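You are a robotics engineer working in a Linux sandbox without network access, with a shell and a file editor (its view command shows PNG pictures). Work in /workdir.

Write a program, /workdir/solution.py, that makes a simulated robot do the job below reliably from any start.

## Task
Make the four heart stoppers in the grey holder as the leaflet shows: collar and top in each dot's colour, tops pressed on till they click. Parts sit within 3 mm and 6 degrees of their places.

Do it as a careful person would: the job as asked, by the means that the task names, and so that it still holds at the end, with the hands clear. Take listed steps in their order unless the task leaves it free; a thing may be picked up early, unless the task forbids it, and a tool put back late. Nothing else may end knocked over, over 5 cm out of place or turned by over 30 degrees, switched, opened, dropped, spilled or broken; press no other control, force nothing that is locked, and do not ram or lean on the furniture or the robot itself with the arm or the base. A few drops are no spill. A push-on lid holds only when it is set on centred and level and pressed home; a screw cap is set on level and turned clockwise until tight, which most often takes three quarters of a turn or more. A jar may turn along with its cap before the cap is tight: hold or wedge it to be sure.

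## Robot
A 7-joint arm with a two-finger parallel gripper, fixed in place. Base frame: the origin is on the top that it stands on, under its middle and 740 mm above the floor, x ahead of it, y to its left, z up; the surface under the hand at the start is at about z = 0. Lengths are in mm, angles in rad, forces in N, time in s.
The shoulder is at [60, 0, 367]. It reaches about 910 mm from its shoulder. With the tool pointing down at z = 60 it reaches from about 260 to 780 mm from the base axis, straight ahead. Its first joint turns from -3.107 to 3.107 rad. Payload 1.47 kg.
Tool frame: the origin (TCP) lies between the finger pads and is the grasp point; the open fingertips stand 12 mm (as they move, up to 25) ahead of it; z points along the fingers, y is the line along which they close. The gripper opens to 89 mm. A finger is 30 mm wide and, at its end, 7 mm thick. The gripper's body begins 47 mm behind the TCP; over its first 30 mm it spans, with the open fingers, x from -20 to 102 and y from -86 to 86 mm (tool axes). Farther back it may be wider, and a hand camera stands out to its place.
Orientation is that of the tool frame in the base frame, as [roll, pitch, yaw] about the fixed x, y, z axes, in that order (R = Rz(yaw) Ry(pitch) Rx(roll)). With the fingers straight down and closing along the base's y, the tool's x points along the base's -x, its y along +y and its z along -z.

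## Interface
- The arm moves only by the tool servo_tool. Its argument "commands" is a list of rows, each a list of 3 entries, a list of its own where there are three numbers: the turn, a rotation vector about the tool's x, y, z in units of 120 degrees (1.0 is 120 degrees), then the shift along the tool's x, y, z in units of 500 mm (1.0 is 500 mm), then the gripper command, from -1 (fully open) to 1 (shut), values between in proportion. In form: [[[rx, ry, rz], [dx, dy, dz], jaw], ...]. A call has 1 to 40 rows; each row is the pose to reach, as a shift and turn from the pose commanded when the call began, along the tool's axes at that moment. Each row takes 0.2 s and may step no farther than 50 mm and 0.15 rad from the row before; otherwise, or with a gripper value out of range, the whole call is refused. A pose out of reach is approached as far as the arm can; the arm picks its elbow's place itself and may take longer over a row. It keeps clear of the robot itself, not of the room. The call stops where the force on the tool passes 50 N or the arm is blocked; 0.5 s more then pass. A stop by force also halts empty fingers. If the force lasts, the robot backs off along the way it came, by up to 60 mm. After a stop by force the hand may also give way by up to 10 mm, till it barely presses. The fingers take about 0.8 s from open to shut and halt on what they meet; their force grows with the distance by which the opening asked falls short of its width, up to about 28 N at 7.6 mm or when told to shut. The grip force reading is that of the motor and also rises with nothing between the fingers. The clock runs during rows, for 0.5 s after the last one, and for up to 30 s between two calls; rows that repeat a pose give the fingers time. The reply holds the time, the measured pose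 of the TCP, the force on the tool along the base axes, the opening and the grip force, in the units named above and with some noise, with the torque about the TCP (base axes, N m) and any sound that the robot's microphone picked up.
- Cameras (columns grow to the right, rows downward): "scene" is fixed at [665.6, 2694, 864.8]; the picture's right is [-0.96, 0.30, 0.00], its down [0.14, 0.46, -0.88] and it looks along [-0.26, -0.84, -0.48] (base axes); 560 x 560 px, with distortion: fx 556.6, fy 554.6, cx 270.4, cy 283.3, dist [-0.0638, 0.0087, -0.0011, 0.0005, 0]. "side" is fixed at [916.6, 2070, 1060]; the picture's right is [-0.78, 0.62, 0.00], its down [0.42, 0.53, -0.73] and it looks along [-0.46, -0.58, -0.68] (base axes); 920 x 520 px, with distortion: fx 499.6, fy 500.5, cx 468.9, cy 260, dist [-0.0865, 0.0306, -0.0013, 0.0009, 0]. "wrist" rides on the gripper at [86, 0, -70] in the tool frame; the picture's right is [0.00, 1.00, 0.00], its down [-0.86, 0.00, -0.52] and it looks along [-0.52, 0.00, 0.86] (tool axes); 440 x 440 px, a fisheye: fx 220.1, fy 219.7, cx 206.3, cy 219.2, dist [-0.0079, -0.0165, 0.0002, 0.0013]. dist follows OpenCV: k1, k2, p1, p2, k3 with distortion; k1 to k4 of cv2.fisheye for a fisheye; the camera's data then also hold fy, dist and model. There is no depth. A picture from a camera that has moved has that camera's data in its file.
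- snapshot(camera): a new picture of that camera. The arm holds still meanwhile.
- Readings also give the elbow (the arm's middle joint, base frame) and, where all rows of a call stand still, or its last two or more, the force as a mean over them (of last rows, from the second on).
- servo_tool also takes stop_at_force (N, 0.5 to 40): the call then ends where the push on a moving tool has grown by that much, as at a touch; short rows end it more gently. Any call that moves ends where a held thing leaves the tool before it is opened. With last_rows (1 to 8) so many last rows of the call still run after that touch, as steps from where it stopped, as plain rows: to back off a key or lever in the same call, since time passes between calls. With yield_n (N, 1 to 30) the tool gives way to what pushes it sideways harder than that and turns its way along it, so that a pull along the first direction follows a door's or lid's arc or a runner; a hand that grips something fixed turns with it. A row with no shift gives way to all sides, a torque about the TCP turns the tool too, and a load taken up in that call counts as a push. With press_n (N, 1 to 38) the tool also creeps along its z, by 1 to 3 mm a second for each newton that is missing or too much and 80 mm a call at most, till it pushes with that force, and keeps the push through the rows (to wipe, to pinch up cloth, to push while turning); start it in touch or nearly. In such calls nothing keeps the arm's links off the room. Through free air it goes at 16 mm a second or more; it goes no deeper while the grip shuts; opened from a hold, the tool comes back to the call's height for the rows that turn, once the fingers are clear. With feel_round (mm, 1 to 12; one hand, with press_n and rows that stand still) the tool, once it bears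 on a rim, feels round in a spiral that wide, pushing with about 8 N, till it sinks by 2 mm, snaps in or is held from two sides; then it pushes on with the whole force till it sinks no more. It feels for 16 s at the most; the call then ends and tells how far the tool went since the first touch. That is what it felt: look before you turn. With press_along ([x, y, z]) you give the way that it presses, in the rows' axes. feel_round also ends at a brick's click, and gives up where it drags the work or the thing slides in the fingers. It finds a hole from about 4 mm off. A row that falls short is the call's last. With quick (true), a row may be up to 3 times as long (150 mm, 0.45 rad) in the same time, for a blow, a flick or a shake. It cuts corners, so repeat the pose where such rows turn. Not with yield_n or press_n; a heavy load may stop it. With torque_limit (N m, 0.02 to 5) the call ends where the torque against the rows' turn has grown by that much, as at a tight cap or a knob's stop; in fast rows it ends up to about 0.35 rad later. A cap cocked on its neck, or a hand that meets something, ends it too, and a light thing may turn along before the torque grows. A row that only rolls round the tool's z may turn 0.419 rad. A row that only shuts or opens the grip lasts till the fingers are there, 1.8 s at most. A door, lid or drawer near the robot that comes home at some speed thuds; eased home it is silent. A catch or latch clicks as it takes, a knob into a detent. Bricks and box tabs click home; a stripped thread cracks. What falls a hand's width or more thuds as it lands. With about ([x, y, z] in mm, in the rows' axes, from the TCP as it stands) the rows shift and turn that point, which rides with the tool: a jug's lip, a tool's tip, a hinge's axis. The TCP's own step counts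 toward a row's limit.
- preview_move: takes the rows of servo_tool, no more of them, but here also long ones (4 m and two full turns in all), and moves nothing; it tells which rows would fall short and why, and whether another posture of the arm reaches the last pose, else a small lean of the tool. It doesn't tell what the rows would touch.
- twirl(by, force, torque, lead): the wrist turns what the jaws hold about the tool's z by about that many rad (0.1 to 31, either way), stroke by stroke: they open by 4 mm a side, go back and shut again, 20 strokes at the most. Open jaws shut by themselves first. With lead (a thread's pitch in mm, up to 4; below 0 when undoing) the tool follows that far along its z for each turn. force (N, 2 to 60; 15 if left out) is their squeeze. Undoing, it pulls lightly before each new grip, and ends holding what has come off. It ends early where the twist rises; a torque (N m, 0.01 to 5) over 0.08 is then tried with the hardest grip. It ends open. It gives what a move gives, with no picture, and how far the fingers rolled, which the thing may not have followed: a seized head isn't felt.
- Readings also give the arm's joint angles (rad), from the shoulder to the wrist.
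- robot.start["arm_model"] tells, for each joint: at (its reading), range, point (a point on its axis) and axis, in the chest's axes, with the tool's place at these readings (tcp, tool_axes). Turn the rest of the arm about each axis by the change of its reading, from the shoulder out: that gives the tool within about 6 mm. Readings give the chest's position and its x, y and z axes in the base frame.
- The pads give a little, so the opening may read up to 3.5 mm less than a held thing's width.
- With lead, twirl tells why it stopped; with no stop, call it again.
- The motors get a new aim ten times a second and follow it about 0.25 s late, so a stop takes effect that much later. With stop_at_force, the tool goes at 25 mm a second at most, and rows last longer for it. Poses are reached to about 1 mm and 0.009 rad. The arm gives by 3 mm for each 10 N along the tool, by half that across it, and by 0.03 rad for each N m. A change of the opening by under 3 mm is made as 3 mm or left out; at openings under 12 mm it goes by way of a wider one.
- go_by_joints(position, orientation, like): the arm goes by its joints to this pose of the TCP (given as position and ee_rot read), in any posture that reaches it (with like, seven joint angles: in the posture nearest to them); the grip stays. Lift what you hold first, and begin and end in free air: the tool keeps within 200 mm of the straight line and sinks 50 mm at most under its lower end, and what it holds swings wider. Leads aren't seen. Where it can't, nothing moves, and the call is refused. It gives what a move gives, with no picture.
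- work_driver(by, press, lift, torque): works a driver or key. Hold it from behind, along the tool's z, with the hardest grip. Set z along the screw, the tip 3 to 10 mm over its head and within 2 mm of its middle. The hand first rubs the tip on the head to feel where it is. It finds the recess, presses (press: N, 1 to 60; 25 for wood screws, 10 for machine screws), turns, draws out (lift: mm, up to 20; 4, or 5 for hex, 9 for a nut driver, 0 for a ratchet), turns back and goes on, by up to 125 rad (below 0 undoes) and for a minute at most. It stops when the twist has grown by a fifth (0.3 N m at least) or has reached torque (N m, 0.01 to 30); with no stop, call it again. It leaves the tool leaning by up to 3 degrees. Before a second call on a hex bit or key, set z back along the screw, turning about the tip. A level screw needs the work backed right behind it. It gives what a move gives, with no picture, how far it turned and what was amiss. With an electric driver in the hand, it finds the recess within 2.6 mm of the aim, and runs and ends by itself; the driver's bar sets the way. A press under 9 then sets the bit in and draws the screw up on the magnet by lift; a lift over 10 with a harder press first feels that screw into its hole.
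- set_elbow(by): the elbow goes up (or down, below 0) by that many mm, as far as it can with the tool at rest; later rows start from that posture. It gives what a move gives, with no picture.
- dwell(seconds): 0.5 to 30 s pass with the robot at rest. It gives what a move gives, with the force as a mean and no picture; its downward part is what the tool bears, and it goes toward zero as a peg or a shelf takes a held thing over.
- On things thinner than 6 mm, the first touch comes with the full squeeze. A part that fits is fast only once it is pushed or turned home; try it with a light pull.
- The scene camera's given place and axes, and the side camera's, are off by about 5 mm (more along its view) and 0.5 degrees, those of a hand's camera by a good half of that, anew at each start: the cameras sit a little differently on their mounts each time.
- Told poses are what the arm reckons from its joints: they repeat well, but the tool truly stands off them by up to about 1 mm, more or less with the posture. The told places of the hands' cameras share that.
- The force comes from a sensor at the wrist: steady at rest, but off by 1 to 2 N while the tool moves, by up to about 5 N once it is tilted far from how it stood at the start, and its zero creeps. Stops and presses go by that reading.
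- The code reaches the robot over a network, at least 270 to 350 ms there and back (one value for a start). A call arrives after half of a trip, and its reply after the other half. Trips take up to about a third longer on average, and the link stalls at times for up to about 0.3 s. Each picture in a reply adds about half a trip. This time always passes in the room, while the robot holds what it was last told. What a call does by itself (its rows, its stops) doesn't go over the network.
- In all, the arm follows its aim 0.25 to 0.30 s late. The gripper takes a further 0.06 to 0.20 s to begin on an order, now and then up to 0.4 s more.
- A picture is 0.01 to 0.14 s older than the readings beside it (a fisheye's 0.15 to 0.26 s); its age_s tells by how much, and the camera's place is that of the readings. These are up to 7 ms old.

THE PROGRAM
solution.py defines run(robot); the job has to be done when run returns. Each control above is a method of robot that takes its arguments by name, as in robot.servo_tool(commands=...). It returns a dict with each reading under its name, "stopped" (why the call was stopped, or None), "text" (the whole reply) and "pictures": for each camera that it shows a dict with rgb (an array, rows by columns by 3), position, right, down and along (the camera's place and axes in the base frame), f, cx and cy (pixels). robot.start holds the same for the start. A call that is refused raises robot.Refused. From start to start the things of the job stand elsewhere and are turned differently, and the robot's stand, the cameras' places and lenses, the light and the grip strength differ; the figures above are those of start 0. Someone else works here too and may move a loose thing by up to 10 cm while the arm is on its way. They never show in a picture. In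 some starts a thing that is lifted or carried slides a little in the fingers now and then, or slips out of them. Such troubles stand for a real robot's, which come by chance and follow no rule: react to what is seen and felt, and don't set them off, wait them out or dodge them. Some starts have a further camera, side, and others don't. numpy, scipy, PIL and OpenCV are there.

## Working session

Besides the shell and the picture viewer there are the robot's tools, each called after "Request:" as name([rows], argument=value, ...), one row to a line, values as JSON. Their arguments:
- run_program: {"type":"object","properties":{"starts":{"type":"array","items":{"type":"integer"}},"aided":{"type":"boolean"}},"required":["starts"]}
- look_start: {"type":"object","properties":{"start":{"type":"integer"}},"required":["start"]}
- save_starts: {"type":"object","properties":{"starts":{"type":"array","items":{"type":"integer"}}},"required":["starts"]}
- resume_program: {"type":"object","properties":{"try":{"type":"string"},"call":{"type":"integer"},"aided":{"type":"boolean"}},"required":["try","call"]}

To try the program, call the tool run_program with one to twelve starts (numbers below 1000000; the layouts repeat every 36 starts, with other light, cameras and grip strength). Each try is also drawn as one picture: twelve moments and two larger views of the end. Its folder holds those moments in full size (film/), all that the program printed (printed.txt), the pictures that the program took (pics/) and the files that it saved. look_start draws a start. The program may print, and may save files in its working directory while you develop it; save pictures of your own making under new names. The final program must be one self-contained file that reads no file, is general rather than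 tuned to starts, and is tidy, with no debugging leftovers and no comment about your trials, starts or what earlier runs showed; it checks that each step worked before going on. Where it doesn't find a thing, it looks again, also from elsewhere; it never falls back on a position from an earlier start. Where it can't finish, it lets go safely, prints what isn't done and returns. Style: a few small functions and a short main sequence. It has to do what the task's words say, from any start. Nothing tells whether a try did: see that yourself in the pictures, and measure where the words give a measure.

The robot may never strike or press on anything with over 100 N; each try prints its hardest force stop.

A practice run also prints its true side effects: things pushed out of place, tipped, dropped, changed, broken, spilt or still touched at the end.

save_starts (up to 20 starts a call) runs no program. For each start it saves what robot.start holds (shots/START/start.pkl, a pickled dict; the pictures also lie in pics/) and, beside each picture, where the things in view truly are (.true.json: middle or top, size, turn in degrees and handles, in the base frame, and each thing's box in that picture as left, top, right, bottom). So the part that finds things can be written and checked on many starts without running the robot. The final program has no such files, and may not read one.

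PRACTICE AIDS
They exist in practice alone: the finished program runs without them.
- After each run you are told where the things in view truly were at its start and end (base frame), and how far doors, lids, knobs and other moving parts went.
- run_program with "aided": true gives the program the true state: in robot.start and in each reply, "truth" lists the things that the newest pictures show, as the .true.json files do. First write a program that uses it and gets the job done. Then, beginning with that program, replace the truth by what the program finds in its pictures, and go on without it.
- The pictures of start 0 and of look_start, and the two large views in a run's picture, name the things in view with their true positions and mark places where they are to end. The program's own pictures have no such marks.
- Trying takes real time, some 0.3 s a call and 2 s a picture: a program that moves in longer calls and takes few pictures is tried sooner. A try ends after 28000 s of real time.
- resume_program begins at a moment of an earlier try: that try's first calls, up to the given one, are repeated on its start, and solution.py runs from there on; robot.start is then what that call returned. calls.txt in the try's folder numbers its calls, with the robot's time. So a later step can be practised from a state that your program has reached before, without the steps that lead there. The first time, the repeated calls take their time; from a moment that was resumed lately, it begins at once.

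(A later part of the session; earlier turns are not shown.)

```bash
cd /workdir && cat src/p1.py src/p2.py src/p3.py
```

```text
"""Makes the four heart stoppers in the grey holder: stoppers, then collars, then tops.

Lengths are in mm, poses are 4 x 4 matrices in the base frame, and most functions take whole arrays of them.
"""
import itertools
from dataclasses import dataclass, replace

import cv2
import numpy as np
from numpy.linalg import inv, norm
from scipy import ndimage
from scipy.optimize import least_squares
from scipy.spatial import ConvexHull
from scipy.spatial.transform import Rotation

X, Y, Z = np.eye(3)
COLOURS = ("red", "yellow", "teal", "purple")


class Setback(Exception):
    """A step did not work; it may be tried again."""


# ---------------------------------------------------------------- poses

def shift(vector):
    vector = np.asarray(vector, float)
    pose = np.tile(np.eye(4), vector.shape[:-1] + (1, 1))
    pose[..., :3, 3] = vector
    return pose


def turn(vector, degrees=1.0):
    """The turn about a unit vector by so many degrees, or by a rotation vector given in degrees."""
    vector = np.multiply.outer(np.radians(degrees), vector)
    pose = shift(0 * vector)
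    pose[..., :3, :3] = Rotation.from_rotvec(vector.reshape(-1, 3)).as_matrix().reshape(vector.shape + (3,))
    return pose


def moved(pose, points):
    return points @ pose[..., :3, :3].swapaxes(-1, -2) + pose[..., None, :3, 3]


def where(pose):
    return pose[..., :3, 3]


def bearing(vector):
    return np.degrees(np.arctan2(vector[..., 1], vector[..., 0]))


def lean(pose):
    """How many degrees the z axis of a pose is off the vertical."""
    return np.degrees(np.arccos(np.clip(pose[..., 2, 2], -1, 1)))


def grid(*axes):
    return np.array(list(itertools.product(*axes)), float)


DOWN = turn(Y, 180)


# ---------------------------------------------------------------- shapes of things

WAYS = np.array([way / norm(way) for way in grid(*[range(-2, 3)] * 3) if abs(way).max() == 2])


class Solid:
    """A convex piece of a thing, with the look that it has in a picture and its edges cut into short strokes."""

    def __init__(self, look, *points):
        self.look, self.points = look, np.vstack(points)
        self.reach = (self.points @ WAYS.T).max(0)
        self.low, self.high = self.points.min(0), self.points.max(0)
        hull, strokes, sides = ConvexHull(self.points), [], []
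        self.planes, length = hull.equations, max(6, norm(self.high - self.low) / 25)
        for face, corner in itertools.product(range(len(self.planes)), range(3)):
            planes = self.planes[[face, hull.neighbors[face, corner]]]
            start, end = self.points[np.sort(np.delete(hull.simplices[face], corner))]
            if np.cross(planes[0, :3], planes[1, :3]) @ (end - start) > 1e-6:
                cuts = np.linspace(start, end, int(norm(end - start) / length) + 2)
                strokes += zip(cuts, cuts[1:])
                sides += [planes] * (len(cuts) - 1)
        self.strokes, self.sides = np.array(strokes), np.array(sides)
        self.sharp = (self.sides[:, 0, :3] * self.sides[:, 1, :3]).sum(1) < 0.5


def box(x, y, z):
    return grid(x, y, z)


def rod(radius, z, x=0, y=0):
    return np.vstack([moved(shift([x, y, level]) @ turn(Z, np.arange(0, 360, 18)), radius * X[None])[:, 0] for level in z])


HOLES = grid([-93, -31, 31, 93], [6], [40])
DOTS = grid([-93, -31, 31, 93], [-23], [40])
LOBES = [moved(turn(X, 90), rod(14.5, (-9, 9), x, 34.5)) for x in (-9.5, 9.5)]
SHAPES = {
    "stopper": [Solid("steel", rod(13, (34, 48))), Solid("steel", rod(4, (48, 72))),
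                Solid("dark", rod(7.3, [11]), rod(9.5, [28])), Solid(None, rod(5, [0]), rod(9.5, [34]))],
    "collar": [Solid("own", rod(15, (0, 12)))],
    "top": [Solid("own", *LOBES, box((-9.5, 9.5), (-9, 9), [14])), Solid("neck", rod(11, (0, 14))), Solid("dark", rod(4, (0, 0.1)))],
    "holder": [Solid("plain", box((-126, 126), (-37, 37), (0, 40))), Solid("grey", box((-126, 126), (-37, 37), (39.9, 40))),
               *[Solid("dark", rod(10, (39.9, 40), x, y)) for x, y, _ in HOLES],
               *[Solid("any", rod(7.5, (39.9, 40), x, y)) for x, y, _ in DOTS]],
    "block": [Solid("wood", box((-50, 50), (-54, 54), (0, 38))),
              *[Solid("dark", rod(10.5, (37.9, 38), x, y)) for x, y in grid((-29, 29), (-32, 32))]],
    "board": [Solid("wood", box((-64, 64), (-70, 70), (0, 16))),
              *[Solid(None, rod(3.5, (16, 27), x, y)) for x, y in grid((-41, 41), (-46, 46))]],
    "leaflet": [Solid("grey", box((-210, 210), (0, 1), [0]), box((-210, 210), (135, 136), [265])),
                Solid(None, box((-213, 213), (-3, 190), [0]), box((-213, 213), (132, 190), [270])),
                *[Solid(None, box(x, (0, 190), [0]), box(x, (130, 190), [270])) for x in ((-2000, -520), (520, 2000))],
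                Solid(None, box((-2000, 2000), (195, 500), (0, 1500)))],
    "clutter": [Solid(None, rod(50, (0, 45)))],
    "stand": [Solid("plain", box((-135, 137), (-127, 212), (70, 100))), Solid("plain", rod(100, (0, 70), 0, 40)),
              Solid("plain", rod(68, (100, 430), 60)), Solid(None, rod(70, (100, 1200), -100, 172))],
}
MIDDLE = {"stopper": 41, "collar": 6, "top": 24.5, "holder": 20, "block": 19, "board": 8, "leaflet": 0, "clutter": 0, "stand": 0}
SEAT_HEIGHT = {"stopper": 6, "collar": 54, "top": 66}


@dataclass(eq=False)
class Thing:
    """Its pose is that of the middle of its underside, with z up as it stands when in use."""
    kind: str
    colour: str
    pose: np.ndarray
    slot: int = None
    sureness: float = 0
    shown: float = 0

    def __str__(self):
        return f"{self.colour} {self.kind}" if self.colour else self.kind

    @property
    def middle(self):
        return where(self.pose @ shift(MIDDLE[self.kind] * Z))

    @property
    def balls(self):
        """Points all over it, as balls of no size."""
        points = moved(self.pose, np.vstack([solid.points[::3] for solid in SHAPES[self.kind]]))
        return np.column_stack([points, np.zeros(len(points))])

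    @property
    def upright(self):
        return bool(lean(self.pose) < 30)


def seat(kind, slot):
    """The pose on the holder where a part belongs."""
    return shift(HOLES[slot] * [1, 1, 0] + SEAT_HEIGHT[kind] * Z)


def clearance(balls, things, enough=30):
    """The least gap between the things and each set of balls (x, y, z, radius)."""
    flat = balls.reshape(-1, 4).T.copy()
    gaps = np.full(flat.shape[1], float(enough))
    for thing in things:
        solids = SHAPES[thing.kind]
        corners = moved(thing.pose, np.vstack([solid.points for solid in solids]))[..., None]
        close = np.flatnonzero(np.maximum(corners.min(0) - flat[:3], flat[:3] - corners.max(0)).max(0) < flat[3] + enough)
        local = thing.pose[:3, :3].T @ (flat[:3, close] - thing.pose[:3, 3:])
        for solid in solids:
            near = np.maximum(solid.low[:, None] - local, local - solid.high[:, None]).max(0) < flat[3, close] + enough
            found = (WAYS @ local[:, near] - solid.reach[:, None]).max(0) - flat[3, close[near]]
            gaps[close[near]] = np.minimum(gaps[close[near]], found)
    return gaps.reshape(balls.shape[:-1]).min(-1)


def moved_balls(pose, balls):
    centres = moved(pose, balls[:, :3])
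    return np.concatenate([centres, np.broadcast_to(balls[:, 3:], centres.shape[:-1] + (1,))], -1)


# ---------------------------------------------------------------- the arm

SHOULDER, CAMERA = np.array([60.0, 0, 0]), np.array([86.0, 0, -70])
HAND = np.vstack([grid([0], (-22, 22), (-102, -128), [42]), grid([0], [0], (-170, -205, -240, -275), [52]),
                  [[0, 0, -62, 16], [84, 0, -72, 25], [55, 0, -95, 30]]])


def fingertip(gap):
    """How far the fingertips stand ahead of the TCP at an opening."""
    return np.sqrt(55 ** 2 - (gap / 2 - 9) ** 2) - 30.1


def finger_balls(gap):
    """Points on the two fingers and balls round their knuckles, in the tool frame."""
    profile = [(0, 0), (7, 0), (13.5, 12), (13.5, 25), (13.5, 37), (0, 12), (0, 25)]
    balls = [(x, out, back, 0) for x in np.linspace(-15, 15, 5) for out, back in profile]
    balls += [(x, out, back, 15) for x in (-5, 5) for out, back in [(12, 50), (26, 62), (30 - gap / 4, 88)]]
    balls = np.array(balls) * [1, 1, -1, 1] + [0, gap / 2, fingertip(gap), 0]
    return np.vstack([balls, balls * [1, -1, 1, 1]])


class Kinematics:
    """Tool poses from joint angles and back, from the arm's own model."""

    def __init__(self, start):
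        model, chest = start["arm_model"], shift(start["chest position"])
        chest[:3, :3] = np.transpose(start["chest axes"])
        self.zero = np.array(model["at"])
        self.low, self.high = (np.array(model["range"]) + [0.1, -0.1]).T
        self.points = moved(chest, np.array(model["point"]))
        self.axes = np.array(model["axis"]) @ chest[:3, :3].T
        self.axes /= norm(self.axes, axis=1, keepdims=True)
        self.twists = np.zeros((7, 4, 4))
        self.twists[:, :3, :3] = np.cross(np.eye(3), self.axes[:, None])
        self.twists[:, :3, 3] = np.cross(self.points, self.axes)
        self.tool = chest @ shift(model["tcp"])
        self.tool[:3, :3] = Rotation.from_matrix(chest[:3, :3] @ np.transpose(model["tool_axes"])).as_matrix()

    def forward(self, joints):
        """The tool's poses, and a point on and the direction of each joint's axis."""
        pose, points, axes = np.eye(4), [], []
        for angle, twist, point, axis in zip((joints - self.zero).T[..., None, None], self.twists, self.points, self.axes):
            pose = pose @ (np.eye(4) + np.sin(angle) * twist + (1 - np.cos(angle)) * (twist @ twist))
            points.append(pose[:, :3, :3] @ point + where(pose))
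            axes.append(pose[:, :3, :3] @ axis)
        return pose @ self.tool, np.stack(points, 1), np.stack(axes, 1)

    def seed(self, goals, roll):
        """Elbow-up postures to start a search from, with the forearm rolled by so much."""
        joints = np.tile([0, 0.4, 0, 2.0, roll, 0.7, 0], (len(goals), 1))
        joints[:, 0] = np.radians(bearing(where(goals @ shift(-240 * Z)) - SHOULDER))
        rest = inv(self.forward(joints)[0]) @ goals
        joints[:, 6] = np.arctan2(rest[:, 1, 0] - rest[:, 0, 1], rest[:, 0, 0] + rest[:, 1, 1])
        return joints

    def inverse(self, goals, joints, steps=25):
        """Joint angles for the goals near the given ones, and whether they reach them."""
        for step in range(steps):
            pose, points, axes = self.forward(joints)
            rest = Rotation.from_matrix(goals[:, :3, :3] @ pose[:, :3, :3].swapaxes(1, 2)).as_rotvec()
            error = np.hstack([(where(goals) - where(pose)) / 250, rest])
            slopes = np.concatenate([np.cross(axes, where(pose)[:, None] - points) / 250, axes], 2)
            pull = -joints * [0, 0, 0.3, 0, 0.02, 0, 0.02] * (step < steps - 8)
            wanted = error - np.einsum("nji,nj->ni", slopes, pull)
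            change = pull + (slopes @ np.linalg.solve(slopes.swapaxes(1, 2) @ slopes + 1e-3 * np.eye(6), wanted[..., None]))[..., 0]
            joints = np.clip(joints + change / np.maximum(1, 2 * abs(change).max(1, keepdims=True)), self.low, self.high)
        return joints, norm(error, axis=1) < 0.005

    def balls(self, joints):
        """Balls round the wrist joint, the forearm, the elbow and the upper arm."""
        _, points, axes = self.forward(joints)
        wrist, elbow = points[:, 5], points[:, 3]
        centres = [wrist + side * axes[:, 5] for side in (-30, 30)] + [wrist - back * axes[:, 4] for back in (60, 120, 190)]
        centres = np.stack(centres + [elbow, elbow - 80 * axes[:, 2]], 1)
        return np.concatenate([centres, np.full_like(centres[..., :1], 60)], 2)


# ---------------------------------------------------------------- choosing grips and ways

SPINS = turn(Z, np.arange(0, 360, 15))
FLIPS = turn(Z, np.array([0, 180]))
HOVER = 95


def tool_in_grip(tilt, low, width):
    """The tool's pose for jaws that close along y on a line rising from the origin, their lowest corner at z = low."""
    side = 1 if tilt >= 0 else -1
    corner = [side * max(15 - abs(tilt) / 3, -10), 0, low]
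    return shift(corner) @ DOWN @ turn(Y, tilt) @ shift([15 * side, 0, -fingertip(width)])


def grips(part):
    """The ways to hold a part: tool poses in its frame, its widths there, costs, and the turns that leave it alike."""
    if part.upright:
        base, width = {"stopper": (33.5, 26), "collar": (0, 30), "top": (19, 18)}[part.kind]
        lines, spins = [(shift(base * Z), width, 0)], FLIPS if part.kind == "top" else SPINS
        lines += [(shift(22 * Z) @ turn(Z, 90), 48, 3)] * (part.kind == "top")
    elif part.kind == "top":
        flat = turn(X, -90 * np.sign(part.pose[2, 1])) @ shift(-9 * Z) @ turn(Z, 90)
        lines = [(shift(z * Z) @ flat @ flip, 48, abs(z - 34.5) / 10) for z in (29.5, 34.5, 39.5) for flip in FLIPS]
        lines, spins = lines + [(shift(24.5 * Z) @ flat @ turn(Z, 90) @ flip, 49, 0) for flip in FLIPS], FLIPS[:1]
    else:
        radius = 13 if part.kind == "stopper" else 15
        flat = shift(MIDDLE[part.kind] * Z) @ turn(Z, bearing(part.pose[2, :2])) @ turn(Y, 90) @ shift(-radius * Z)
        lines, spins = [(flat @ flip, 2 * radius, 0) for flip in FLIPS], FLIPS[:1]
    lows = (1.5, 5) if part.kind != "collar" else (1.5, 3)
    found = [(line @ tool_in_grip(tilt, low, width), width, cost + (low - 1.5) / 8)
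             for line, width, cost in lines for tilt in range(-70, 71, 10) for low in lows]
    return *map(np.array, zip(*found)), spins


def way_back(poses, rise):
    """The poses drawn back from a grip: 15 mm straight up, then on along the tool, but steeply."""
    back = -poses[..., :3, 2] * [1, 1, 0]
    back = back / np.maximum(1, norm(back, axis=-1, keepdims=True) / 0.6) + Z
    return shift(min(rise, 15) * Z + max(rise - 15, 0) * back) @ poses


def straight_up(poses, rise):
    return shift(rise * Z) @ poses


def crowding(gap):
    return np.where(gap > 0, 6 * np.exp(-np.maximum(gap, 0) / 4), np.inf)


def postures(arm, poses, above, things):
    """The best posture for each pose that leads on to the one above it: its cost, and its joint angles up there."""
    model, count = arm.model, len(poses)
    seeds = np.vstack([model.seed(poses, roll) for roll in (0, -1.6, 1.6)])
    joints, reached = model.inverse(np.tile(poses, (3, 1, 1)), seeds)
    upper, reached_above = model.inverse(np.tile(above, (3, 1, 1)), joints, steps=10)
    balls = model.balls(joints)
    gap = np.minimum(clearance(balls, things), (balls[..., 2] - balls[..., 3]).min(1))
    slack = np.minimum(np.minimum(joints, upper) - model.low, model.high - np.maximum(joints, upper)).min(1)
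    awkward = 2 * np.exp(-np.array([slack / 0.12, joints[:, 3] / 0.4, abs(joints[:, 5]) / 0.2])).sum(0)
    twisted = 6 * joints[:, 2] ** 2 + abs(joints[:, 4]) / 8 + (joints[:, 5] < 0)
    cost = crowding(gap) + awkward + twisted + abs(upper - joints).max(1) ** 2 + abs(upper - arm.joints).max(1) / 10
    cost += sum(8 * np.exp(-(norm(upper - failed, axis=1) / 0.4) ** 2) for failed in arm.failures)
    best = np.where(reached & reached_above & (abs(joints[:, 2]) < 0.7), cost, np.inf).reshape(3, count)
    pick = best.argmin(0) * count + np.arange(count)
    return best.min(0), upper[pick]


def rate(arm, poses, gap, things, way, cargo=None):
    """How hard it is to come to tool poses along a way and go back with any cargo: costs, and joint angles up there."""
    balls = np.vstack([finger_balls(gap), HAND])
    cost, joints = lean(poses @ DOWN) / 30, np.zeros((len(poses), 7))
    cost[moved_balls(poses, balls).dot([0, 0, 1, -1]).min(1) < 0.5] = np.inf
    least = np.full(len(poses), np.inf)
    for rise, spare in ((0, 5), (6, 0), (18, 0), (40, 0), (65, 0), (HOVER, 0)):
        live = np.isfinite(cost)
        raised = way(poses[live], rise)
        gaps = clearance(moved_balls(raised, balls), things)
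        if cargo and rise > 15:
            gaps = np.minimum(gaps, clearance(moved_balls(raised @ inv(poses[live]), cargo.balls), things) + 4)
        least[live] = np.minimum(least[live], gaps + spare)
        cost[np.flatnonzero(live)[gaps < 0]] = np.inf
    cost += crowding(least)
    live = np.isfinite(cost)
    if live.any():
        extra, joints[live] = postures(arm, poses[live], way(poses[live], HOVER), things)
        cost[live] += extra
    return cost, joints


@dataclass
class Grip:
    cost: float
    hold: np.ndarray
    width: float
    opening: float
    joints: np.ndarray
    taken: np.ndarray


def choose_grip(arm, part, goals, goal_costs, things):
    """The best grip on a part with which it can also be put at one of the goal poses, or None."""
    holds, widths, costs, spins = grips(part)
    others = [thing for thing in things if thing is not part]
    found = []
    for width, (play, extra) in itertools.product(np.unique(widths), [(18, 0), (10, 1)]):
        styles = np.flatnonzero(widths == width)
        poses = (part.pose @ spins[:, None] @ holds[styles]).reshape(-1, 4, 4)
        cost, joints = rate(arm, poses, width + play, others, way_back, part)
        for column, style in enumerate(styles):
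            best = cost[column::len(styles)].argmin()
            index = best * len(styles) + column
            found.append((style, Grip(cost[index] + costs[style] + extra, spins[best] @ holds[style], width, width + play, joints[index], part.pose)))
    best, placing = None, {}
    for style, grip in sorted(found, key=lambda entry: entry[1].cost):
        if not grip.cost < (best.cost if best else np.inf):
            break
        if style not in placing:
            placing[style] = choose_goal(arm, holds[style], grip.width, goals, goal_costs, others)[0]
        grip.cost += placing[style]
        if grip.cost < (best.cost if best else np.inf):
            best = grip
    return best


def choose_goal(arm, hold, width, goals, goal_costs, things):
    """The best of the goal poses for a part held so: its cost, its number, and the joint angles above it."""
    cost, joints = rate(arm, goals @ hold, width + 10, things, straight_up)
    best = (cost + goal_costs).argmin()
    return cost[best] + goal_costs[best], best, joints[best]
```

```bash
cd /workdir && cat src/p4.py src/p5.py
```

```text
# ---------------------------------------------------------------- pictures

def ramp(value, low, high):
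    return np.clip((value - low) / (high - low), 0, 1).astype(np.float32)


def blur(picture, sigma):
    return cv2.GaussianBlur(picture, (0, 0), sigma)


def slopes(picture):
    return [cv2.Sobel(picture, cv2.CV_32F, *order, scale=1 / 8) for order in ((1, 0), (0, 1))]


def sample(picture, pixels):
    """A picture's values at any number of pixels, 0 outside it."""
    padded = np.resize(pixels.astype(np.float32), (len(pixels) // 1000 + 1, 1000, 2))
    return cv2.remap(picture, padded, None, cv2.INTER_LINEAR).reshape((-1,) + picture.shape[2:])[:len(pixels)]


def looks(logs):
    """How much each pixel has each look, 0 to 1, by its colour against that of the table."""
    red, green, blue = blur(logs, 0.6).transpose(2, 0, 1)
    u, v, light = red - green, green - blue, logs.mean(2)
    plain = (abs(u - 0.07) < 0.13) & (abs(v - 0.2) < 0.2) & (light > 3.8)
    u, v, light = u - np.median(u[plain]), v - np.median(v[plain]), light - np.median(light[plain])

    def wedge(first, last):
        first, last = np.radians([first, last])
        return np.minimum(v * np.cos(first) - u * np.sin(first), u * np.sin(last) - v * np.cos(last))

    maps = {"red": ramp(wedge(-42, 55), 0.06, 0.25), "yellow": ramp(wedge(66, 150), 0.05, 0.2),
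            "teal": ramp(wedge(130, 230), 0.1, 0.4), "purple": ramp(wedge(-98, -32), 0.04, 0.22),
            "wood": ramp(wedge(35, 74), 0.02, 0.06) * ramp(u, 0.5, 0.35), "grey": ramp(v + 0.3 * u, 0.15, -0.15),
            "dark": ramp(light, -0.6, -1.6) * ramp(np.hypot(u, v), 0.6, 0.3)}
    maps["neck"], maps["any"] = maps["wood"], np.maximum.reduce([maps[colour] for colour in COLOURS])
    maps["table"] = ramp(abs(u - 0.3 * v), 0.07, 0.04) * ramp(light, -1.2, -0.9)
    return maps


def edges(logs):
    """The strength of the edge at each pixel, as a vector at twice its angle so that both of its senses agree."""
    across, down = slopes(blur(logs, 0.6))
    double = np.stack([(across ** 2 - down ** 2).mean(2), (2 * across * down).mean(2)], 2)
    strength = norm(double, axis=2, keepdims=True) ** 0.5 + 1e-6
    return double / strength / (strength + 0.05)


class View:
    """A picture of the hand camera, where it was taken from, and which of its pixels show the room."""

    def __init__(self, picture, tool, gap, mount):
        self.told, self.tool, self.gap, self.mount = shift(picture["position"]), tool, gap, mount
        self.told[:3, :3] = Rotation.from_matrix(np.transpose([picture[k] for k in ("right", "down", "along")])).as_matrix()
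        self.focal, self.centre = np.array([picture["f"], picture["fy"]]), np.array([picture["cx"], picture["cy"]])
        self.warp = np.poly1d([*picture["dist"][::-1], 1])
        logs = np.log(picture["rgb"].astype(np.float32) + 6)
        self.maps, self.edges = looks(logs), edges(logs)
        self.maps["busy"] = norm(self.edges, axis=2)
        self.open = self.beside_hand(logs.shape[:2])

    @property
    def pose(self):
        return self.told @ self.mount

    def project(self, points):
        """Pixels of points that are given in the camera's frame."""
        off = np.hypot(points[..., 0], points[..., 1]) + 1e-6
        angle = np.arctan2(off, points[..., 2])
        return points[..., :2] * (angle * self.warp(angle ** 2) / off)[..., None] * self.focal + self.centre

    def pixels(self, points):
        return self.project(moved(inv(self.pose), points))

    def scale(self, point):
        """About how many pixels a mm takes up at a point."""
        return self.focal[0] / norm(point - where(self.pose))

    def beside_hand(self, size):
        mask = cv2.circle(np.zeros(size, np.uint8), self.centre.astype(int), int(1.08 * self.focal[0]), 1, -1)
        mask[int(self.pixels(where(self.tool @ shift(-32 * Z))[None])[0, 1]):] = 0
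        for finger in np.split(finger_balls(self.gap), 2):
            pixels = self.pixels(moved(self.tool, finger[:, :3])).astype(np.int32)
            cv2.fillConvexPoly(mask, cv2.convexHull(pixels[finger[:, 3] == 0]), 0)
            for pixel in pixels[finger[:, 3] > 0]:
                cv2.circle(mask, pixel, int(self.focal[0] / 6), 0, -1)
        return cv2.erode(mask, np.ones((7, 7), np.uint8))

    def outline(self, solid, poses, creases=False):
        """The strokes of a solid that show at poses in the camera's frame: pose and stroke numbers, ends, senses."""
        eyes = inv(poses)[:, :, 3]
        first, second = eyes @ solid.sides[:, 0].T > 0, eyes @ solid.sides[:, 1].T > 0
        which, stroke = np.nonzero((first != second) | (first & solid.sharp & creases))
        ends = moved(poses, solid.strokes.reshape(-1, 3)).reshape(len(poses), -1, 2, 3)[which, stroke]
        return which, stroke, self.project(ends), first[which, stroke] * 1.0 - second[which, stroke]

    def unhidden(self, things, target=None):
        """The pixels that are free of the hand and of the things, or of those that may stand before a target point."""
        mask = np.ones_like(self.open)
        for thing in things:
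            local = inv(self.pose) @ thing.pose
            for solid in SHAPES[thing.kind]:
                if solid.look is None:
                    continue
                if target is not None:
                    spot, eye = moved(inv(thing.pose), np.array([target, where(self.pose)])) @ WAYS.T - solid.reach
                    if ((spot > 0) & (eye > 0)).any():
                        continue
                ends = self.outline(solid, local[None])[2]
                hub = self.project(moved(local, solid.points).mean(0))
                for stroke in ends[norm(ends - self.centre, axis=2).max(1) < 3 * self.focal[0]]:
                    cv2.fillConvexPoly(mask, np.vstack([stroke, hub]).round().astype(np.int32), 0)
        return (cv2.erode(mask, np.ones((3, 3), np.uint8)) * self.open).astype(np.float32)


# ---------------------------------------------------------------- fitting shapes to pictures

def exposed(solid, others, eye):
    """Which strokes of a solid the other solids of the same thing leave in sight of an eye."""
    middles = solid.strokes.mean(1)
    rays = (eye - middles) / norm(eye - middles, axis=1, keepdims=True)
    free = np.ones(len(middles), bool)
    for other in others:
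        height, rate = middles @ other.planes[:, :3].T + other.planes[:, 3], rays @ other.planes[:, :3].T + 1e-9
        enter, leave = np.where(rate < 0, -height / rate, -1).max(1), np.where(rate > 0, -height / rate, 1e9).min(1)
        free &= leave - np.maximum(enter, 0) < 1.5
    return free


class Witness:
    """What one view says of poses of a thing: how many pixels of its outline it bears out, and how many it shows."""

    def __init__(self, view, thing, things, reach):
        self.view, self.solids, self.scale = view, [solid for solid in SHAPES[thing.kind] if solid.look], view.scale(thing.middle)
        pixels = view.pixels(moved(thing.pose, np.vstack([solid.points for solid in self.solids])))
        pixels = pixels.clip(0, view.open.shape[::-1]), 8 + reach * self.scale
        self.corner, far = (pixels[0].min(0) - pixels[1]).clip(0).astype(int), (pixels[0].max(0) + pixels[1]).astype(int)
        window = np.s_[self.corner[1]:far[1], self.corner[0]:far[0]]
        self.mask = view.unhidden(things, None if thing.kind == "holder" else thing.middle)[window]
        shades = {name: shade[window] for name, shade in view.maps.items()}
        shades["own"] = shades.get(thing.colour)
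        if thing.kind == "top":
            marbled = np.maximum(shades["own"], shades["any"] * ramp(blur(shades["own"], 6 * self.scale), 0.02, 0.15))
            shades["own"] = cv2.morphologyEx(marbled, cv2.MORPH_CLOSE, np.ones((3, 3)))
        self.sharp = {look: np.dstack([*slopes(shades.get(look, 0 * self.mask)), view.edges[window] * EDGES.get(look, 0.4)]) * self.mask[..., None]
                      for look in {solid.look for solid in self.solids}}

    def focus(self, pose, slack):
        """Gets ready for poses near this one that are off by about the slack."""
        sigma, eye = max(0.6, slack * self.scale), where(inv(pose) @ self.view.pose)
        gains = np.repeat([2.5 * np.hypot(sigma, 1), max(1, sigma) ** 0.5], 2).astype(np.float32)
        self.fields = {look: blur(field, sigma) * gains for look, field in self.sharp.items()}
        self.free = [exposed(solid, [other for other in self.solids if other is not solid], eye) for solid in self.solids]

    def __call__(self, poses):
        borne, seen = np.zeros((2, len(poses)))
        for solid, free in zip(self.solids, self.free):
            which, stroke, ends, sense = self.view.outline(solid, poses, solid.look in EDGES)
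            middles, (x, y) = (ends[:, 0] + ends[:, 1]) / 2 - self.corner, (ends[:, 1] - ends[:, 0]).T * free[stroke]
            length, field = np.hypot(x, y) + 1e-6, sample(self.fields[solid.look], middles).T
            gain = sense * (y * field[0] - x * field[1]) + ((y * y - x * x) * field[2] - 2 * x * y * field[3]) / length
            borne += np.bincount(which, gain, len(poses))
            seen += np.bincount(which, length * sample(self.mask, middles), len(poses))
        return np.array([borne, seen])


EDGES = {"steel": 2, "neck": 2, "own": 0.8}
DICE = np.random.default_rng(0)


def evolve(merit, crowd, spread, rounds, size=70, kept=10):
    """Breeds a crowd of parameter vectors toward high merit; gives the best few, the very best first."""
    for step in range(rounds):
        best = crowd[np.argsort(-merit(crowd))[:kept]]
        a, b, c = best[DICE.integers(len(best), size=(3, size))]
        crowd = np.vstack([best, a + (b - c) * DICE.choice([0, 0.6], (size, 1)) + DICE.normal(size=a.shape) * spread * 0.7 ** step])
    return best


def varied(thing, changes, axes):
    """The thing's pose changed about its middle, along and about the axes: shifts x, y, z, leans x, y, and a turn z."""
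    pivot = shift(thing.middle - where(axes)) @ axes
    return pivot @ shift(changes[:, :3]) @ turn(Z, changes[:, 5]) @ turn(changes[:, 3:] * [1, 1, 0]) @ inv(pivot) @ thing.pose


def telling(views, thing, count):
    """The views that show the place of a thing best."""
    near = thing.middle + grid(*[(-1, 0, 1)] * 3) * (SHAPES[thing.kind][0].high[0] + 5)
    worth = np.array([sample(view.open, view.pixels(near)).mean() * view.scale(thing.middle) for view in views])
    return [views[index] for index in np.argsort(-worth)[:count] if worth[index] > 0]


def fit(guess, views, things, span, axes=np.eye(4)):
    """The thing where the views bear it out best, within about a span of changes from a guess, and how sure that is."""
    span, size = np.array(span, float), norm(SHAPES[guess.kind][0].high - SHAPES[guess.kind][0].low)
    witnesses = [Witness(view, guess, things, 2 * span[:3].max() + size / 4) for view in views]

    def support(changes):
        poses = varied(guess, changes, axes)
        return sum((witness(inv(witness.view.pose) @ poses) for witness in witnesses), np.zeros((2, len(poses))))

    crowd, slack = np.vstack([np.zeros(6), DICE.uniform(-span, span, (150, 6))]), min(span[:3].max() / 4, size / 16)
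    spread = np.minimum(span / 2, np.repeat([slack, np.degrees(4 * slack / size)], 3))
    for scale in (1, 0.4, 0.15):
        for witness in witnesses:
            witness.focus(varied(guess, crowd[:1], axes)[0], slack * scale)
        crowd = evolve(lambda changes: support(changes)[0], crowd, spread * scale, 2 + np.count_nonzero(span))
    borne, seen = support(crowd[:1])[:, 0]
    return replace(guess, pose=varied(guess, crowd[:1], axes)[0], sureness=borne / (seen + 50), shown=seen)


TABLE = grid(range(-300, 1000, 4), range(-800, 900, 4), [0]).reshape(325, 425, 3)


def overhead(views, things, look, height):
    """A map of the table with the mean of a look over the views, for points at a height that no known thing hides."""
    total, points = np.zeros((TABLE[..., 0].size, 2)), TABLE.reshape(-1, 3) + height * Z
    for view in views:
        mask, far = view.unhidden(things), norm(points - where(view.pose), axis=1)
        near = far < 800
        total[near] += sample(np.dstack([view.maps[look] * mask, mask]), view.pixels(points[near])) * (400 / far[near, None]) ** 2
    return (total[:, 0] / (total[:, 1] + 0.15)).reshape(TABLE.shape[:2]).astype(np.float32)


def blobs(picture, radius, allowed, count):
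    """The places of the strongest blobs of about a radius in a map of the table."""
    strength = blur(picture, radius / 6) - blur(picture, radius / 2.5)
    peaks = (strength == ndimage.maximum_filter(strength, int(radius / 2) + 1)) & (strength > 0.01) & allowed
    return TABLE[peaks][np.argsort(-strength[peaks])[:count]]


# ---------------------------------------------------------------- finding things

SURE = {"holder": 0.3, "leaflet": 0.23, "block": 0.5, "board": 0.4, "stopper": 0.47, "collar": 0.58, "top": 0.5}


def votes(marks, allowed, count):
    """The poses on the table that gather most from marks: each a map, and the places on the thing where it counts."""
    best, angles = np.full(TABLE.shape[:2], -np.inf), np.zeros(TABLE.shape[:2])
    for angle in range(0, 360, 3):
        cells = [(picture, cell) for picture, places in marks for cell in (moved(turn(Z, angle), places) / 4).round().astype(int)]
        tally = sum(np.roll(picture, -cell[:2], (0, 1)) for picture, cell in cells)
        best, angles = np.maximum(best, tally), np.where(tally > best, angle, angles)
    peaks = (best == ndimage.maximum_filter(best, 25)) & allowed
    return (shift(TABLE[peaks]) @ turn(Z, angles[peaks]))[np.argsort(-best[peaks])[:count]]


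def surest(things):
    return sorted(things, key=lambda thing: -thing.sureness)


def ranked(sought, guesses, views, things, count=4):
    """Things fitted from guesses (a pose and a span) to so many views each, the surest first."""
    guesses = [(replace(sought, pose=pose), span) for pose, span in guesses]
    return surest(fit(guess, telling(views, guess, count), things, span) for guess, span in guesses)


def rim_marks(picture, kind):
    """Marks for a look that lies just inside the rim of a thing's top and not just outside."""
    size = SHAPES[kind][0].high
    rim = np.array([way for way in grid(*[np.linspace(-1, 1, 5)] * 2, [0]) if abs(way).max() == 1])
    return [(picture, rim * (size - 8)), (-picture, rim * (size + 12))]


def find_holder(sought, views, things, allowed):
    """The holder, by its grey top with a row of dark holes and one of coloured dots; the parts in it go along."""
    loose, found = [thing for thing in things if thing.slot is None], []
    grey, dark, coloured = (overhead(views, loose, look, 40) for look in ("grey", "dark", "any"))
    marks = [(np.clip(blur(picture, 1) - blur(picture, 4), 0, 0.3), places) for picture, places in ((dark, HOLES), (coloured, DOTS))]
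    for pose in votes(marks + rim_marks(grey / 8, "holder"), allowed, 2):
        for pose in pose @ FLIPS:
            riders = [replace(part, pose=pose @ seat(part.kind, part.slot)) for part in things if part not in loose]
            found += ranked(sought, [(pose, (6, 6, 0, 0, 0, 3))], views, loose + riders)
    return surest(found)


def find_leaflet(sought, views, things, allowed):
    """The leaflet, by the straight step from table to paper along its foot and the print behind that."""
    grey, table, coloured = (overhead(views, things, look, 0) for look in ("grey", "table", "any"))
    paper = blur((grey - np.median(grey[table > 0.7])) * ramp(table, 0.4, 0.7), 1.5)
    printed, line = np.minimum(blur(coloured, 8), 0.05), np.arange(-200, 201, 25)
    marks = [(paper, grid(line, [12], [0])), (-paper, grid(line, [-12], [0])), (printed, grid(line, [90], [0]))]
    rough = ranked(sought, [(pose, (70, 70, 0, 0, 0, 5)) for pose in votes(marks, allowed, 5)], views, things, 8)
    return ranked(sought, [(leaflet.pose, (15, 15, 0, 0, 0, 2)) for leaflet in rough[:2]], views, things, 8)


def find_wood(sought, views, things, allowed):
    """The drilled block or the peg board."""
    wood = overhead(views, things, "wood", SHAPES[sought.kind][0].high[2])
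    poses = votes(rim_marks(wood, sought.kind), allowed, 2)
    return ranked(sought, [(pose @ turn(Z, angle), (8, 8, 0, 0, 0, 6)) for pose in poses for angle in (0, 90)], views, things)


def patches(sought, views, things, allowed, look, height, radius, count):
    """Poses on the level of the sought thing, under the best round patches of a look at a height over that level."""
    picture = overhead(views, things, look, sought.pose[2, 3] + height)
    return shift(blobs(picture, radius, allowed, count)) @ sought.pose


def find_tops(sought, views, things, allowed):
    """Tops that lie flat, lean, or stand on the table or a peg, where there is a patch of their colour."""
    tall, guesses = [thing for thing in things if thing.kind not in ("board", "collar")], []
    for place in patches(sought, views, tall, allowed, sought.colour, 24, 24, 4):
        lying = place @ shift(19 * Z) @ SPINS[::3] @ turn(X, 93) @ shift(-31 * Z)
        guesses += [(pose, (9, 9, 10, 20, 20, 22)) for pose in lying]
        guesses += [(place @ shift(rise * Z) @ spin, (10, 10, 0, 0, 0, 45)) for rise in (0, 16) for spin in SPINS[:12:6]]
    return ranked(sought, guesses, views, things)


def find_collars(sought, views, things, allowed):
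    """Collars that lie flat where there is a patch of their colour, or else lean or stand on edge there."""
    places = patches(sought, views, things, allowed, sought.colour, 8, 15, 3)
    found = ranked(sought, [(place, (8, 8, 0, 0, 0, 0)) for place in places], views, things)
    if found and found[0].sureness > SURE["collar"]:
        return found
    tipped = [(place @ shift(rise * Z) @ spin @ turn(X, tilt) @ shift(-6 * Z), (8, 8, 3, 15, 15, 25))
              for place in places for rise, tilt in ((12, 25), (15, 90)) for spin in SPINS[::4]]
    return surest(found + ranked(sought, tipped, views, things))


def stripes(stopper, views):
    """How much darker the views show the three rings of a stopper than the steel between them."""
    heights, contrasts = np.arange(9.5, 31, 3.5)[:, None], [0]
    for view in views:
        side = turn(Z, bearing(where(inv(stopper.pose) @ view.pose)))
        pixels = view.pixels(moved(stopper.pose @ side, heights * Z + (5 + heights / 7.5) * X))
        dark = sample(view.maps["dark"], pixels) * sample(view.open, pixels).min()
        contrasts.append(np.mean(dark[1::2] - np.maximum(dark[:-1:2], dark[2::2])))
    return np.mean(np.sort(contrasts)[-2:])


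def find_stoppers(sought, views, things, allowed):
    """Stoppers that stand or lie where there are edges and black rings that no known thing accounts for."""
    if not sought.pose[2, 3]:
        allowed = allowed & (blur(overhead(views, things, "table", 0), 8) > 0.3)
    guesses = [(place, (12, 12, 0, 0, 0, 0)) for place in patches(sought, views, things, allowed, "busy", 36, 20, 24)]
    for place in patches(sought, views, things, allowed, "busy", 12, 12, 8):
        guesses += [(pose, (6, 6, 0, 0, 0, 22)) for pose in place @ SPINS[::3] @ shift(9.5 * Z) @ turn(X, 77) @ shift(-20 * Z)]
    found = ranked(sought, guesses, views, things, 5)
    for stopper in found:
        stopper.sureness += stripes(stopper, telling(views, stopper, 5)) / 2
    return surest(found)


def dot_pixel(view, holder, place):
    """Where a view shows the middle of the coloured dot near a place on the holder; NaN unless it shows it whole."""
    disc = grid(*[np.arange(-14, 14.1, 0.5)] * 2, [0])
    disc = disc[norm(disc, axis=1) < 14]
    for _ in range(4):
        pixels = view.pixels(moved(holder.pose, place + disc))
        weights = sample(view.maps["any"], pixels) + 1e-6
        place = place + weights @ disc / weights.sum()
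    whole = sample(view.open, pixels).min() > 0 and 0.15 < weights.mean() < 0.55 and norm(pixels - view.centre, axis=1).max() < 200
    return view.pixels(moved(holder.pose, place[None]))[0] if whole else np.full(2, np.nan)


def calibrate(views, holder):
    """Corrects the camera's mount, and the holder's pose with it, from views of the dots from all sides."""
    def corrected(changes):
        return shift(changes[:3]) @ turn(changes[3:6]), holder.pose @ shift([*changes[6:8], 0]) @ turn(Z, changes[8])

    def misses(changes):
        mount, pose = corrected(changes)
        shown = [view.project(moved(inv(view.pose @ mount) @ pose, DOTS)) for view in views]
        return np.hstack([np.nan_to_num(shown - seen).ravel(), changes[:6] * np.repeat([0.04, 0.4], 3)])

    views = [view for view in views if norm(where(view.pose) - holder.middle) < 470]
    seen = np.array([[dot_pixel(view, holder, dot) for dot in DOTS] for view in views])
    result = least_squares(misses, np.zeros(9), loss="soft_l1", f_scale=0.2)
    mount, holder.pose = corrected(result.x)
    views[0].mount[:] = views[0].mount @ mount


def dot_colours(views, holder):
    """The colour of the dot at each hole."""
    amounts = {colour: sum(sample(view.maps[colour] * view.open, view.pixels(moved(holder.pose, DOTS))) for view in views) for colour in COLOURS}
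    return max(itertools.permutations(COLOURS), key=lambda order: sum(amounts[colour][slot] for slot, colour in enumerate(order)))
```

```bash
cd /workdir && cat src/p6.py src/p7.py
```

```text
# ---------------------------------------------------------------- moving

RAISED = np.array([0, -0.37, 0, 2.4, 0, 1.2, 0])


def effort(way):
    return norm(np.diff(way, axis=0) * [3, 4, 3, 3, 1.5, 2, 0.5], axis=1).sum()


class Arm:
    """The robot's controls in terms of poses. It keeps track of the pose last commanded and of the part in the hand."""

    def __init__(self, robot):
        self.robot, self.model, self.mount = robot, Kinematics(robot.start), np.eye(4)
        self.opening, self.load, self.grip, self.failures = 89, None, None, []
        self.note(robot.start, None)

    def note(self, reply, aim):
        self.pose = shift(reply["position"])
        self.pose[:3, :3] = Rotation.from_euler("xyz", reply["ee_rot"]).as_matrix()
        self.joints, self.gap = np.array(reply["joint angles"]), reply["finger_gap"]
        self.stopped, self.clicked = bool(reply["stopped"]), "heard: snap" in reply["text"]
        self.aim = self.pose if self.stopped or aim is None else aim
        if self.load:
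            self.load.pose = self.pose @ inv(self.grip.hold)
            if self.gap < self.grip.width - 5:
                lost, self.load = self.load, None
                raise Setback(f"the {lost} left the fingers")

    def servo(self, poses, **options):
        steps = inv(self.aim) @ np.array(poses)
        turns = Rotation.from_matrix(steps[:, :3, :3]).as_rotvec(degrees=True) / 120
        rows = [[rotation, offset, 1 - self.opening / 44.5] for rotation, offset in zip(turns.tolist(), (where(steps) / 500).tolist())]
        self.note(self.robot.servo_tool(commands=rows, **options), poses[-1])

    def move(self, *goals, step=20, touch=None):
        """Goes straight from goal to goal, so many mm a row; with touch, till it pushes with so many N."""
        poses = []
        for start, goal in zip((self.aim, *goals), goals):
            rest = inv(start) @ goal
            rotation = Rotation.from_matrix(rest[:3, :3]).as_rotvec(degrees=True)
            shares = np.linspace(0, 1, int(max(norm(where(rest)) / step, norm(rotation) / 5)) + 2)[1:, None]
            poses += list(start @ shift(shares * where(rest)) @ turn(shares * rotation))
        for some in np.array_split(np.array(poses + poses[-1:]), len(poses) // 32 + 1):
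            self.servo(some, **({"stop_at_force": touch} if touch else {}))
            if self.stopped:
                break

    def jaws(self, opening):
        self.opening = float(np.clip(opening, 0, 89))
        self.servo([self.aim] * 3)

    def balls(self):
        """Balls round the hand and what it holds, in the tool frame."""
        held = [replace(self.load, pose=inv(self.grip.hold)).balls] if self.load else []
        return np.vstack([HAND, finger_balls(self.gap), *held])

    def gaps(self, joints, things):
        """How far the arm and its load keep in each posture from the things, and from anything low on the table."""
        balls = np.concatenate([moved_balls(self.model.forward(joints)[0], self.balls()), self.model.balls(joints)], 1)
        return np.minimum(clearance(balls, things), (balls[..., 2] - balls[..., 3]).min(1) - 60)

    def passes(self, start, end, things):
        """Whether the way between two postures is clear; next to its ends it may be as tight as they are."""
        length = abs(end - start).max()
        gone = np.linspace(0, length, int(length / 0.05) + 2)
        gaps = self.gaps(np.linspace(start, end, len(gone)), things)
        return (gaps + 3 > np.minimum(np.minimum(gaps[0] + 30 * gone, gaps[-1] + 30 * gone[::-1]), 20)).all()

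    def detours(self, ways, things):
        """More ways out of a tight place: some of those known, each led on by rising, drawing in or swinging aside."""
        ways = sorted(ways, key=lambda way: norm((way[-1] - RAISED)[1:6]))
        ways = [ways[int(len(ways) * share ** 3)] for share in DICE.random(60)]
        ends = np.array([way[-1] for way in ways])
        steps = np.where([1, 0, 0, 0, 0, 0, 1], 0, RAISED - ends) * DICE.choice([0, 1, 1.5], ends.shape)
        steps += DICE.normal(size=ends.shape) * [0.5, 0, 0, 0.2, 0.1, 0.2, 0.1]
        vias = np.clip(ends + steps * DICE.random((60, 1)), np.minimum(ends, self.model.low), np.maximum(ends, self.model.high))
        roomy = (self.gaps(vias, things) > 20) & (vias[:, 1] > -0.45)
        return [[*way, via] for way, via, good in zip(ways, vias, roomy) if good and self.passes(way[-1], via, things)]

    def route(self, joints, things):
        """The corners of a short and clear way to a posture."""
        outs, ins = [[self.joints]], [[joints]]
        for _ in range(8):
            pairs = list(itertools.product(outs, ins))
            ways = [np.array(out + back[::-1]) for out, back in pairs]
            halfway = self.gaps(np.array([(out[-1] + back[-1]) / 2 for out, back in pairs]), things)
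            for index in sorted(np.flatnonzero(halfway > 17 * (len(ways) > 1)), key=lambda index: effort(ways[index]))[:200]:
                if self.passes(pairs[index][0][-1], pairs[index][1][-1], things):
                    return ways[index]
            outs, ins = outs[-30:] + self.detours(outs, things), ins[-30:] + self.detours(ins, things)
        self.failures.append(joints)
        raise Setback("there is no clear way for the arm")

    def swing(self, pose, joints):
        """Goes to a pose by the joints; where the robot refuses that, the tool is led along the same way."""
        angles = Rotation.from_matrix(pose[:3, :3]).as_euler("xyz")
        try:
            reply = self.robot.go_by_joints(position=where(pose).tolist(), orientation=angles.tolist(), like=joints.tolist())
        except self.robot.Refused:
            self.move(*self.model.forward(np.linspace(self.joints, joints, 12))[0][1:-1], pose)
        else:
            self.note(reply, pose)

    def travel(self, goal, joints, things):
        """Goes to a pose in a posture, past the things."""
        corners = self.route(joints, things)
        legs = [np.linspace(a, b, int(abs(b - a)[:6].max() / 0.9) + 2)[1:] for a, b in itertools.pairwise(corners) if any(a != b)]
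        stops = np.vstack(legs)
        for pose, stop in zip([*self.model.forward(stops)[0][:-1], goal], stops):
            self.swing(pose, stop)
            if self.stopped:
                self.failures.append(joints)
                raise Setback("the arm was stopped on its way")

    def look(self):
        picture = self.robot.snapshot(camera="wrist")["pictures"]["wrist"]
        return View(picture, self.pose, self.gap, self.mount)


# ---------------------------------------------------------------- keeping track of the table

FINDERS = {"holder": find_holder, "leaflet": find_leaflet, "block": find_wood, "board": find_wood,
           "collar": find_collars, "top": find_tops, "stopper": find_stoppers}
LOOKOUTS = np.array([turn(Z, way) @ turn(Y, tilt) @ turn(Z, spin) @ DOWN @ shift(-height / np.cos(np.radians(tilt)) * Z)
                     for way, tilt, height, spin in grid(range(0, 360, 45), (0, 20, 40), (140, 200), range(0, 360, 60))])


def ring(radius, height, bearings, side):
    """Tool poses on a ring round the shoulder, the camera looking along it."""
    return shift(SHOULDER) @ turn(Z, np.array(bearings)) @ shift([radius, 0, height]) @ turn(Z, 90 * side) @ DOWN


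def distinct(things):
    """The things without those that stand at the place of an earlier one."""
    return [thing for count, thing in enumerate(things) if all(norm(thing.middle - other.middle) > 30 for other in things[:count])]


class Scene:
    """Where the things are, and the pictures taken since the last of them was moved."""

    def __init__(self, arm):
        self.arm, self.views, self.things = arm, [], [Thing("stand", None, np.eye(4))]
        self.holder, self.colours, self.spots, self.missed, self.pressed, self.stale = None, None, None, [], set(), True

    def loose(self, kind):
        return [thing for thing in self.things if thing.kind == kind and thing.slot is None]

    def seated(self, kind):
        return {thing.slot: thing for thing in self.things if thing.kind == kind and thing.slot is not None}

    @property
    def due(self):
        """The kind of part whose turn it is in the leaflet's order, or None when all are in."""
        return next((kind for kind in SEAT_HEIGHT if len(self.seated(kind)) < 4), None)

    def others(self, part):
        return [thing for thing in self.things if thing is not part]

    def look(self):
        self.views.append(self.arm.look())
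        return self.views[-1]

    def rate_lookouts(self, poses):
        costs, joints = postures(self.arm, poses, poses, self.things)
        return np.where(clearance(moved_balls(poses, self.arm.balls()), self.things) > 20, costs, np.inf), joints

    def tour(self, poses):
        """Looks from each of the poses that can be reached."""
        for pose in poses:
            costs, joints = self.rate_lookouts(pose[None])
            if np.isfinite(costs[0]):
                self.arm.travel(pose, joints[0], self.things)
                self.look()

    def inspect(self, point, count):
        """Looks at a point from nearby, from as many new sides."""
        poses = shift(point) @ LOOKOUTS
        eyes = where(poses @ shift(CAMERA)) - point
        for _ in range(count):
            costs = self.rate_lookouts(poses)[0] + norm(eyes, axis=1) / 40
            for view in self.views:
                costs += 5 * np.exp(-(norm(point + eyes - where(view.pose), axis=1) / 110) ** 2)
            self.tour(poses[[costs.argmin()]])

    def candidates(self, kind, colour, region, support):
        """What may be things of a kind in a region of the table map, on the table itself or on a support."""
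        size = SHAPES[support.kind][0].high if support else 0 * Z
        if support:
            region = region & (abs(moved(inv(support.pose), TABLE)) <= size).all(2)
        return FINDERS[kind](Thing(kind, colour, shift(size * Z)), self.views, self.others(support), region)

    def search(self, kind, colour=None, count=1, looks=0, near=None):
        """Up to so many things of a kind that the pictures show for sure, with a few closer looks at doubtful ones."""
        region = norm(TABLE - SHOULDER, axis=2) < 920
        if near is not None:
            region &= norm((TABLE - near)[..., :2], axis=2) < 40
        elif self.holder:
            region &= norm(TABLE - self.holder.middle, axis=2) < 600
        supports = [thing for thing in self.things if thing.kind in ("holder", "block", "board") and kind in SEAT_HEIGHT]
        for left in range(looks, -1, -1):
            found = distinct(self.candidates(kind, colour, region, None))[:count]
            if sum(thing.sureness > SURE[kind] for thing in found) < count and (not left or left < looks):
                found += [thing for support in supports for thing in self.candidates(kind, colour, region, support)]
            found = distinct(surest(found))[:count]
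            doubtful = [thing for thing in found if thing.sureness < SURE[kind] + 0.05]
            if not (left and doubtful):
                break
            for thing in doubtful:
                self.inspect(thing.middle, 2)
        return [thing for thing in found if thing.sureness > SURE[kind]]

    def set_holder(self, holder):
        """Takes a new pose of the holder, and moves the parts in it along."""
        for part in self.things:
            if part.slot is not None:
                part.pose = holder.pose @ inv(self.holder.pose) @ part.pose
        self.things, self.holder = self.others(self.holder) + [holder], holder

    def overview(self):
        """Looks round from high up, one way and if need be the other, till the holder and the leaflet are known."""
        here = bearing(where(self.arm.pose) - SHOULDER)
        side, self.views = -np.sign(here) or 1, []
        for way in (side, -side):
            poses = ring(360, 330, [here, *way * np.arange(-112.5, 113, 25)], way)
            self.tour([pose for pose in poses if not self.holder or way != side or norm(where(pose) - self.holder.middle) < 600])
            here, leaflets = bearing(where(self.arm.pose) - SHOULDER), self.loose("leaflet")
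            self.things = [thing for thing in self.things if thing.kind == "stand" or thing.slot is not None]
            holders = self.search("holder")
            for holder in holders:
                self.set_holder(holder)
            self.things += self.search("leaflet") or leaflets
            if holders and self.loose("leaflet"):
                return
        raise Setback("the holder and the leaflet are not both in sight")

    def check_seats(self):
        """Looks at the holder from four sides, and notes which parts sit in it."""
        sides = turn(Z, bearing(self.holder.middle - SHOULDER) + np.array([45, 135, 225, 315]))
        self.tour(shift(self.holder.middle + 150 * Z) @ sides @ DOWN @ shift(-30 * X))
        if not self.colours:
            calibrate(self.views, self.holder)
            self.colours = dot_colours(telling(self.views, self.holder, 4), self.holder)
        self.set_holder(self.refit(self.holder, telling(self.views, self.holder, 4), 2))
        for slot, colour in enumerate(self.colours):
            stack = [part for part in self.things if part.slot == slot]
            if stack and not self.sits(stack[-1], 0.6):
                self.things.remove(stack.pop())
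                self.pressed.discard(slot)
            for kind in list(SEAT_HEIGHT)[len(stack):][:1]:
                part = Thing(kind, None if kind == "stopper" else colour, self.holder.pose @ seat(kind, slot), slot)
                self.things += [part] * self.sits(part, 1)

    def sits(self, part, strictness):
        """Whether the pictures show a part at its seat."""
        found = fit(part, telling(self.views, part, 4), self.others(part), (1.5, 1.5, 2, 0, 0, 4 * (part.kind == "top")))
        return bool(found.sureness > strictness * SURE[part.kind] and norm(found.middle - part.middle) < 6)

    def survey(self):
        """Finds everything anew; it looks harder for the kind whose turn it is."""
        self.overview()
        self.check_seats()
        self.tour(ring(600, 250, bearing(self.holder.middle - SHOULDER) + np.arange(-60, 61, 20), 1))
        for kind in ("block", "board"):
            self.things += self.search(kind)
        for kind, colour in itertools.product(("collar", "top"), COLOURS):
            if self.colours.index(colour) not in self.seated(kind):
                self.things += self.search(kind, colour, looks=2 * (kind == self.due))
        if len(self.seated("stopper")) < 4:
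            self.things += self.search("stopper", count=4 - len(self.seated("stopper")), looks=3)
        self.map_table()
        self.stale = False

    def map_table(self):
        """Notes coloured clutter that is none of the known things, and the spots where the table is seen to be bare."""
        apart = np.all([norm((TABLE - thing.middle)[..., :2], axis=2) > 110 for thing in self.things], 0)
        coloured = overhead(self.views, self.things, "any", 25)
        bare = cv2.erode(blur(overhead(self.views, self.things, "table", 0), 1.5), np.ones((27, 27))) > 0.6
        self.things += [Thing("clutter", None, shift(place)) for place in blobs(coloured, 30, apart & (blur(coloured, 2) > 0.3), 8)]
        self.spots = TABLE[::8, ::8][(bare & (abs(norm(TABLE - SHOULDER, axis=2) - 455) < 165))[::8, ::8]]

    def free_spots(self, part):
        """A few places on the bare table, near the holder and the part, with room round them and far from what was missed."""
        balls = np.column_stack([self.spots + 5 * Z, np.zeros(len(self.spots))])[:, None]
        room = np.minimum(clearance(balls, self.others(part), 100), clearance(balls, self.missed[-1:] * self.stale, 200) - 100)
        costs, chosen = norm(self.spots - self.holder.middle, axis=1) + norm(self.spots - part.middle, axis=1) / 3 - 8 * room, []
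        for index in np.argsort(costs):
            if room[index] > 50 and len(chosen) < 8 and all(norm(self.spots[index] - other) > 60 for other in chosen):
                chosen.append(self.spots[index])
        return chosen

    def refit(self, thing, views, shifts):
        """The thing as the views show it near where it is thought to be."""
        turns = {"holder": 1.5, "top": 8}.get(thing.kind, 0 if thing.upright else 8)
        return fit(thing, views, self.others(thing), (shifts, shifts, 0, 0, 0, turns))

    def miss(self, thing):
        self.missed.append(replace(thing))
        return Setback(f"the {thing} is no longer where it was")

    def confirm(self, thing, shifts):
        """The thing as the newest picture shows it; it has to be there."""
        found = self.refit(thing, self.views[-1:], shifts)
        if found.sureness < 0.7 * SURE[thing.kind]:
            raise self.miss(thing)
        return found

    def check_around(self, point):
        """Makes sure that nothing that the newest picture shows well near a point has been moved."""
        view = self.views[-1]
        for thing in self.things:
            shown = norm(view.pixels(thing.middle[None]) - view.centre) < 0.8 * view.focal[0] and norm(thing.middle - point) < 220
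            doubted = any(norm(thing.middle - other.middle) < 8 for other in self.missed)
            if shown and not doubted and thing.kind in SURE and thing.slot is None:
                found = self.refit(thing, [view], 3)
                if found.shown > 100 and found.sureness < 0.4 * SURE[thing.kind]:
                    raise self.miss(thing)
```

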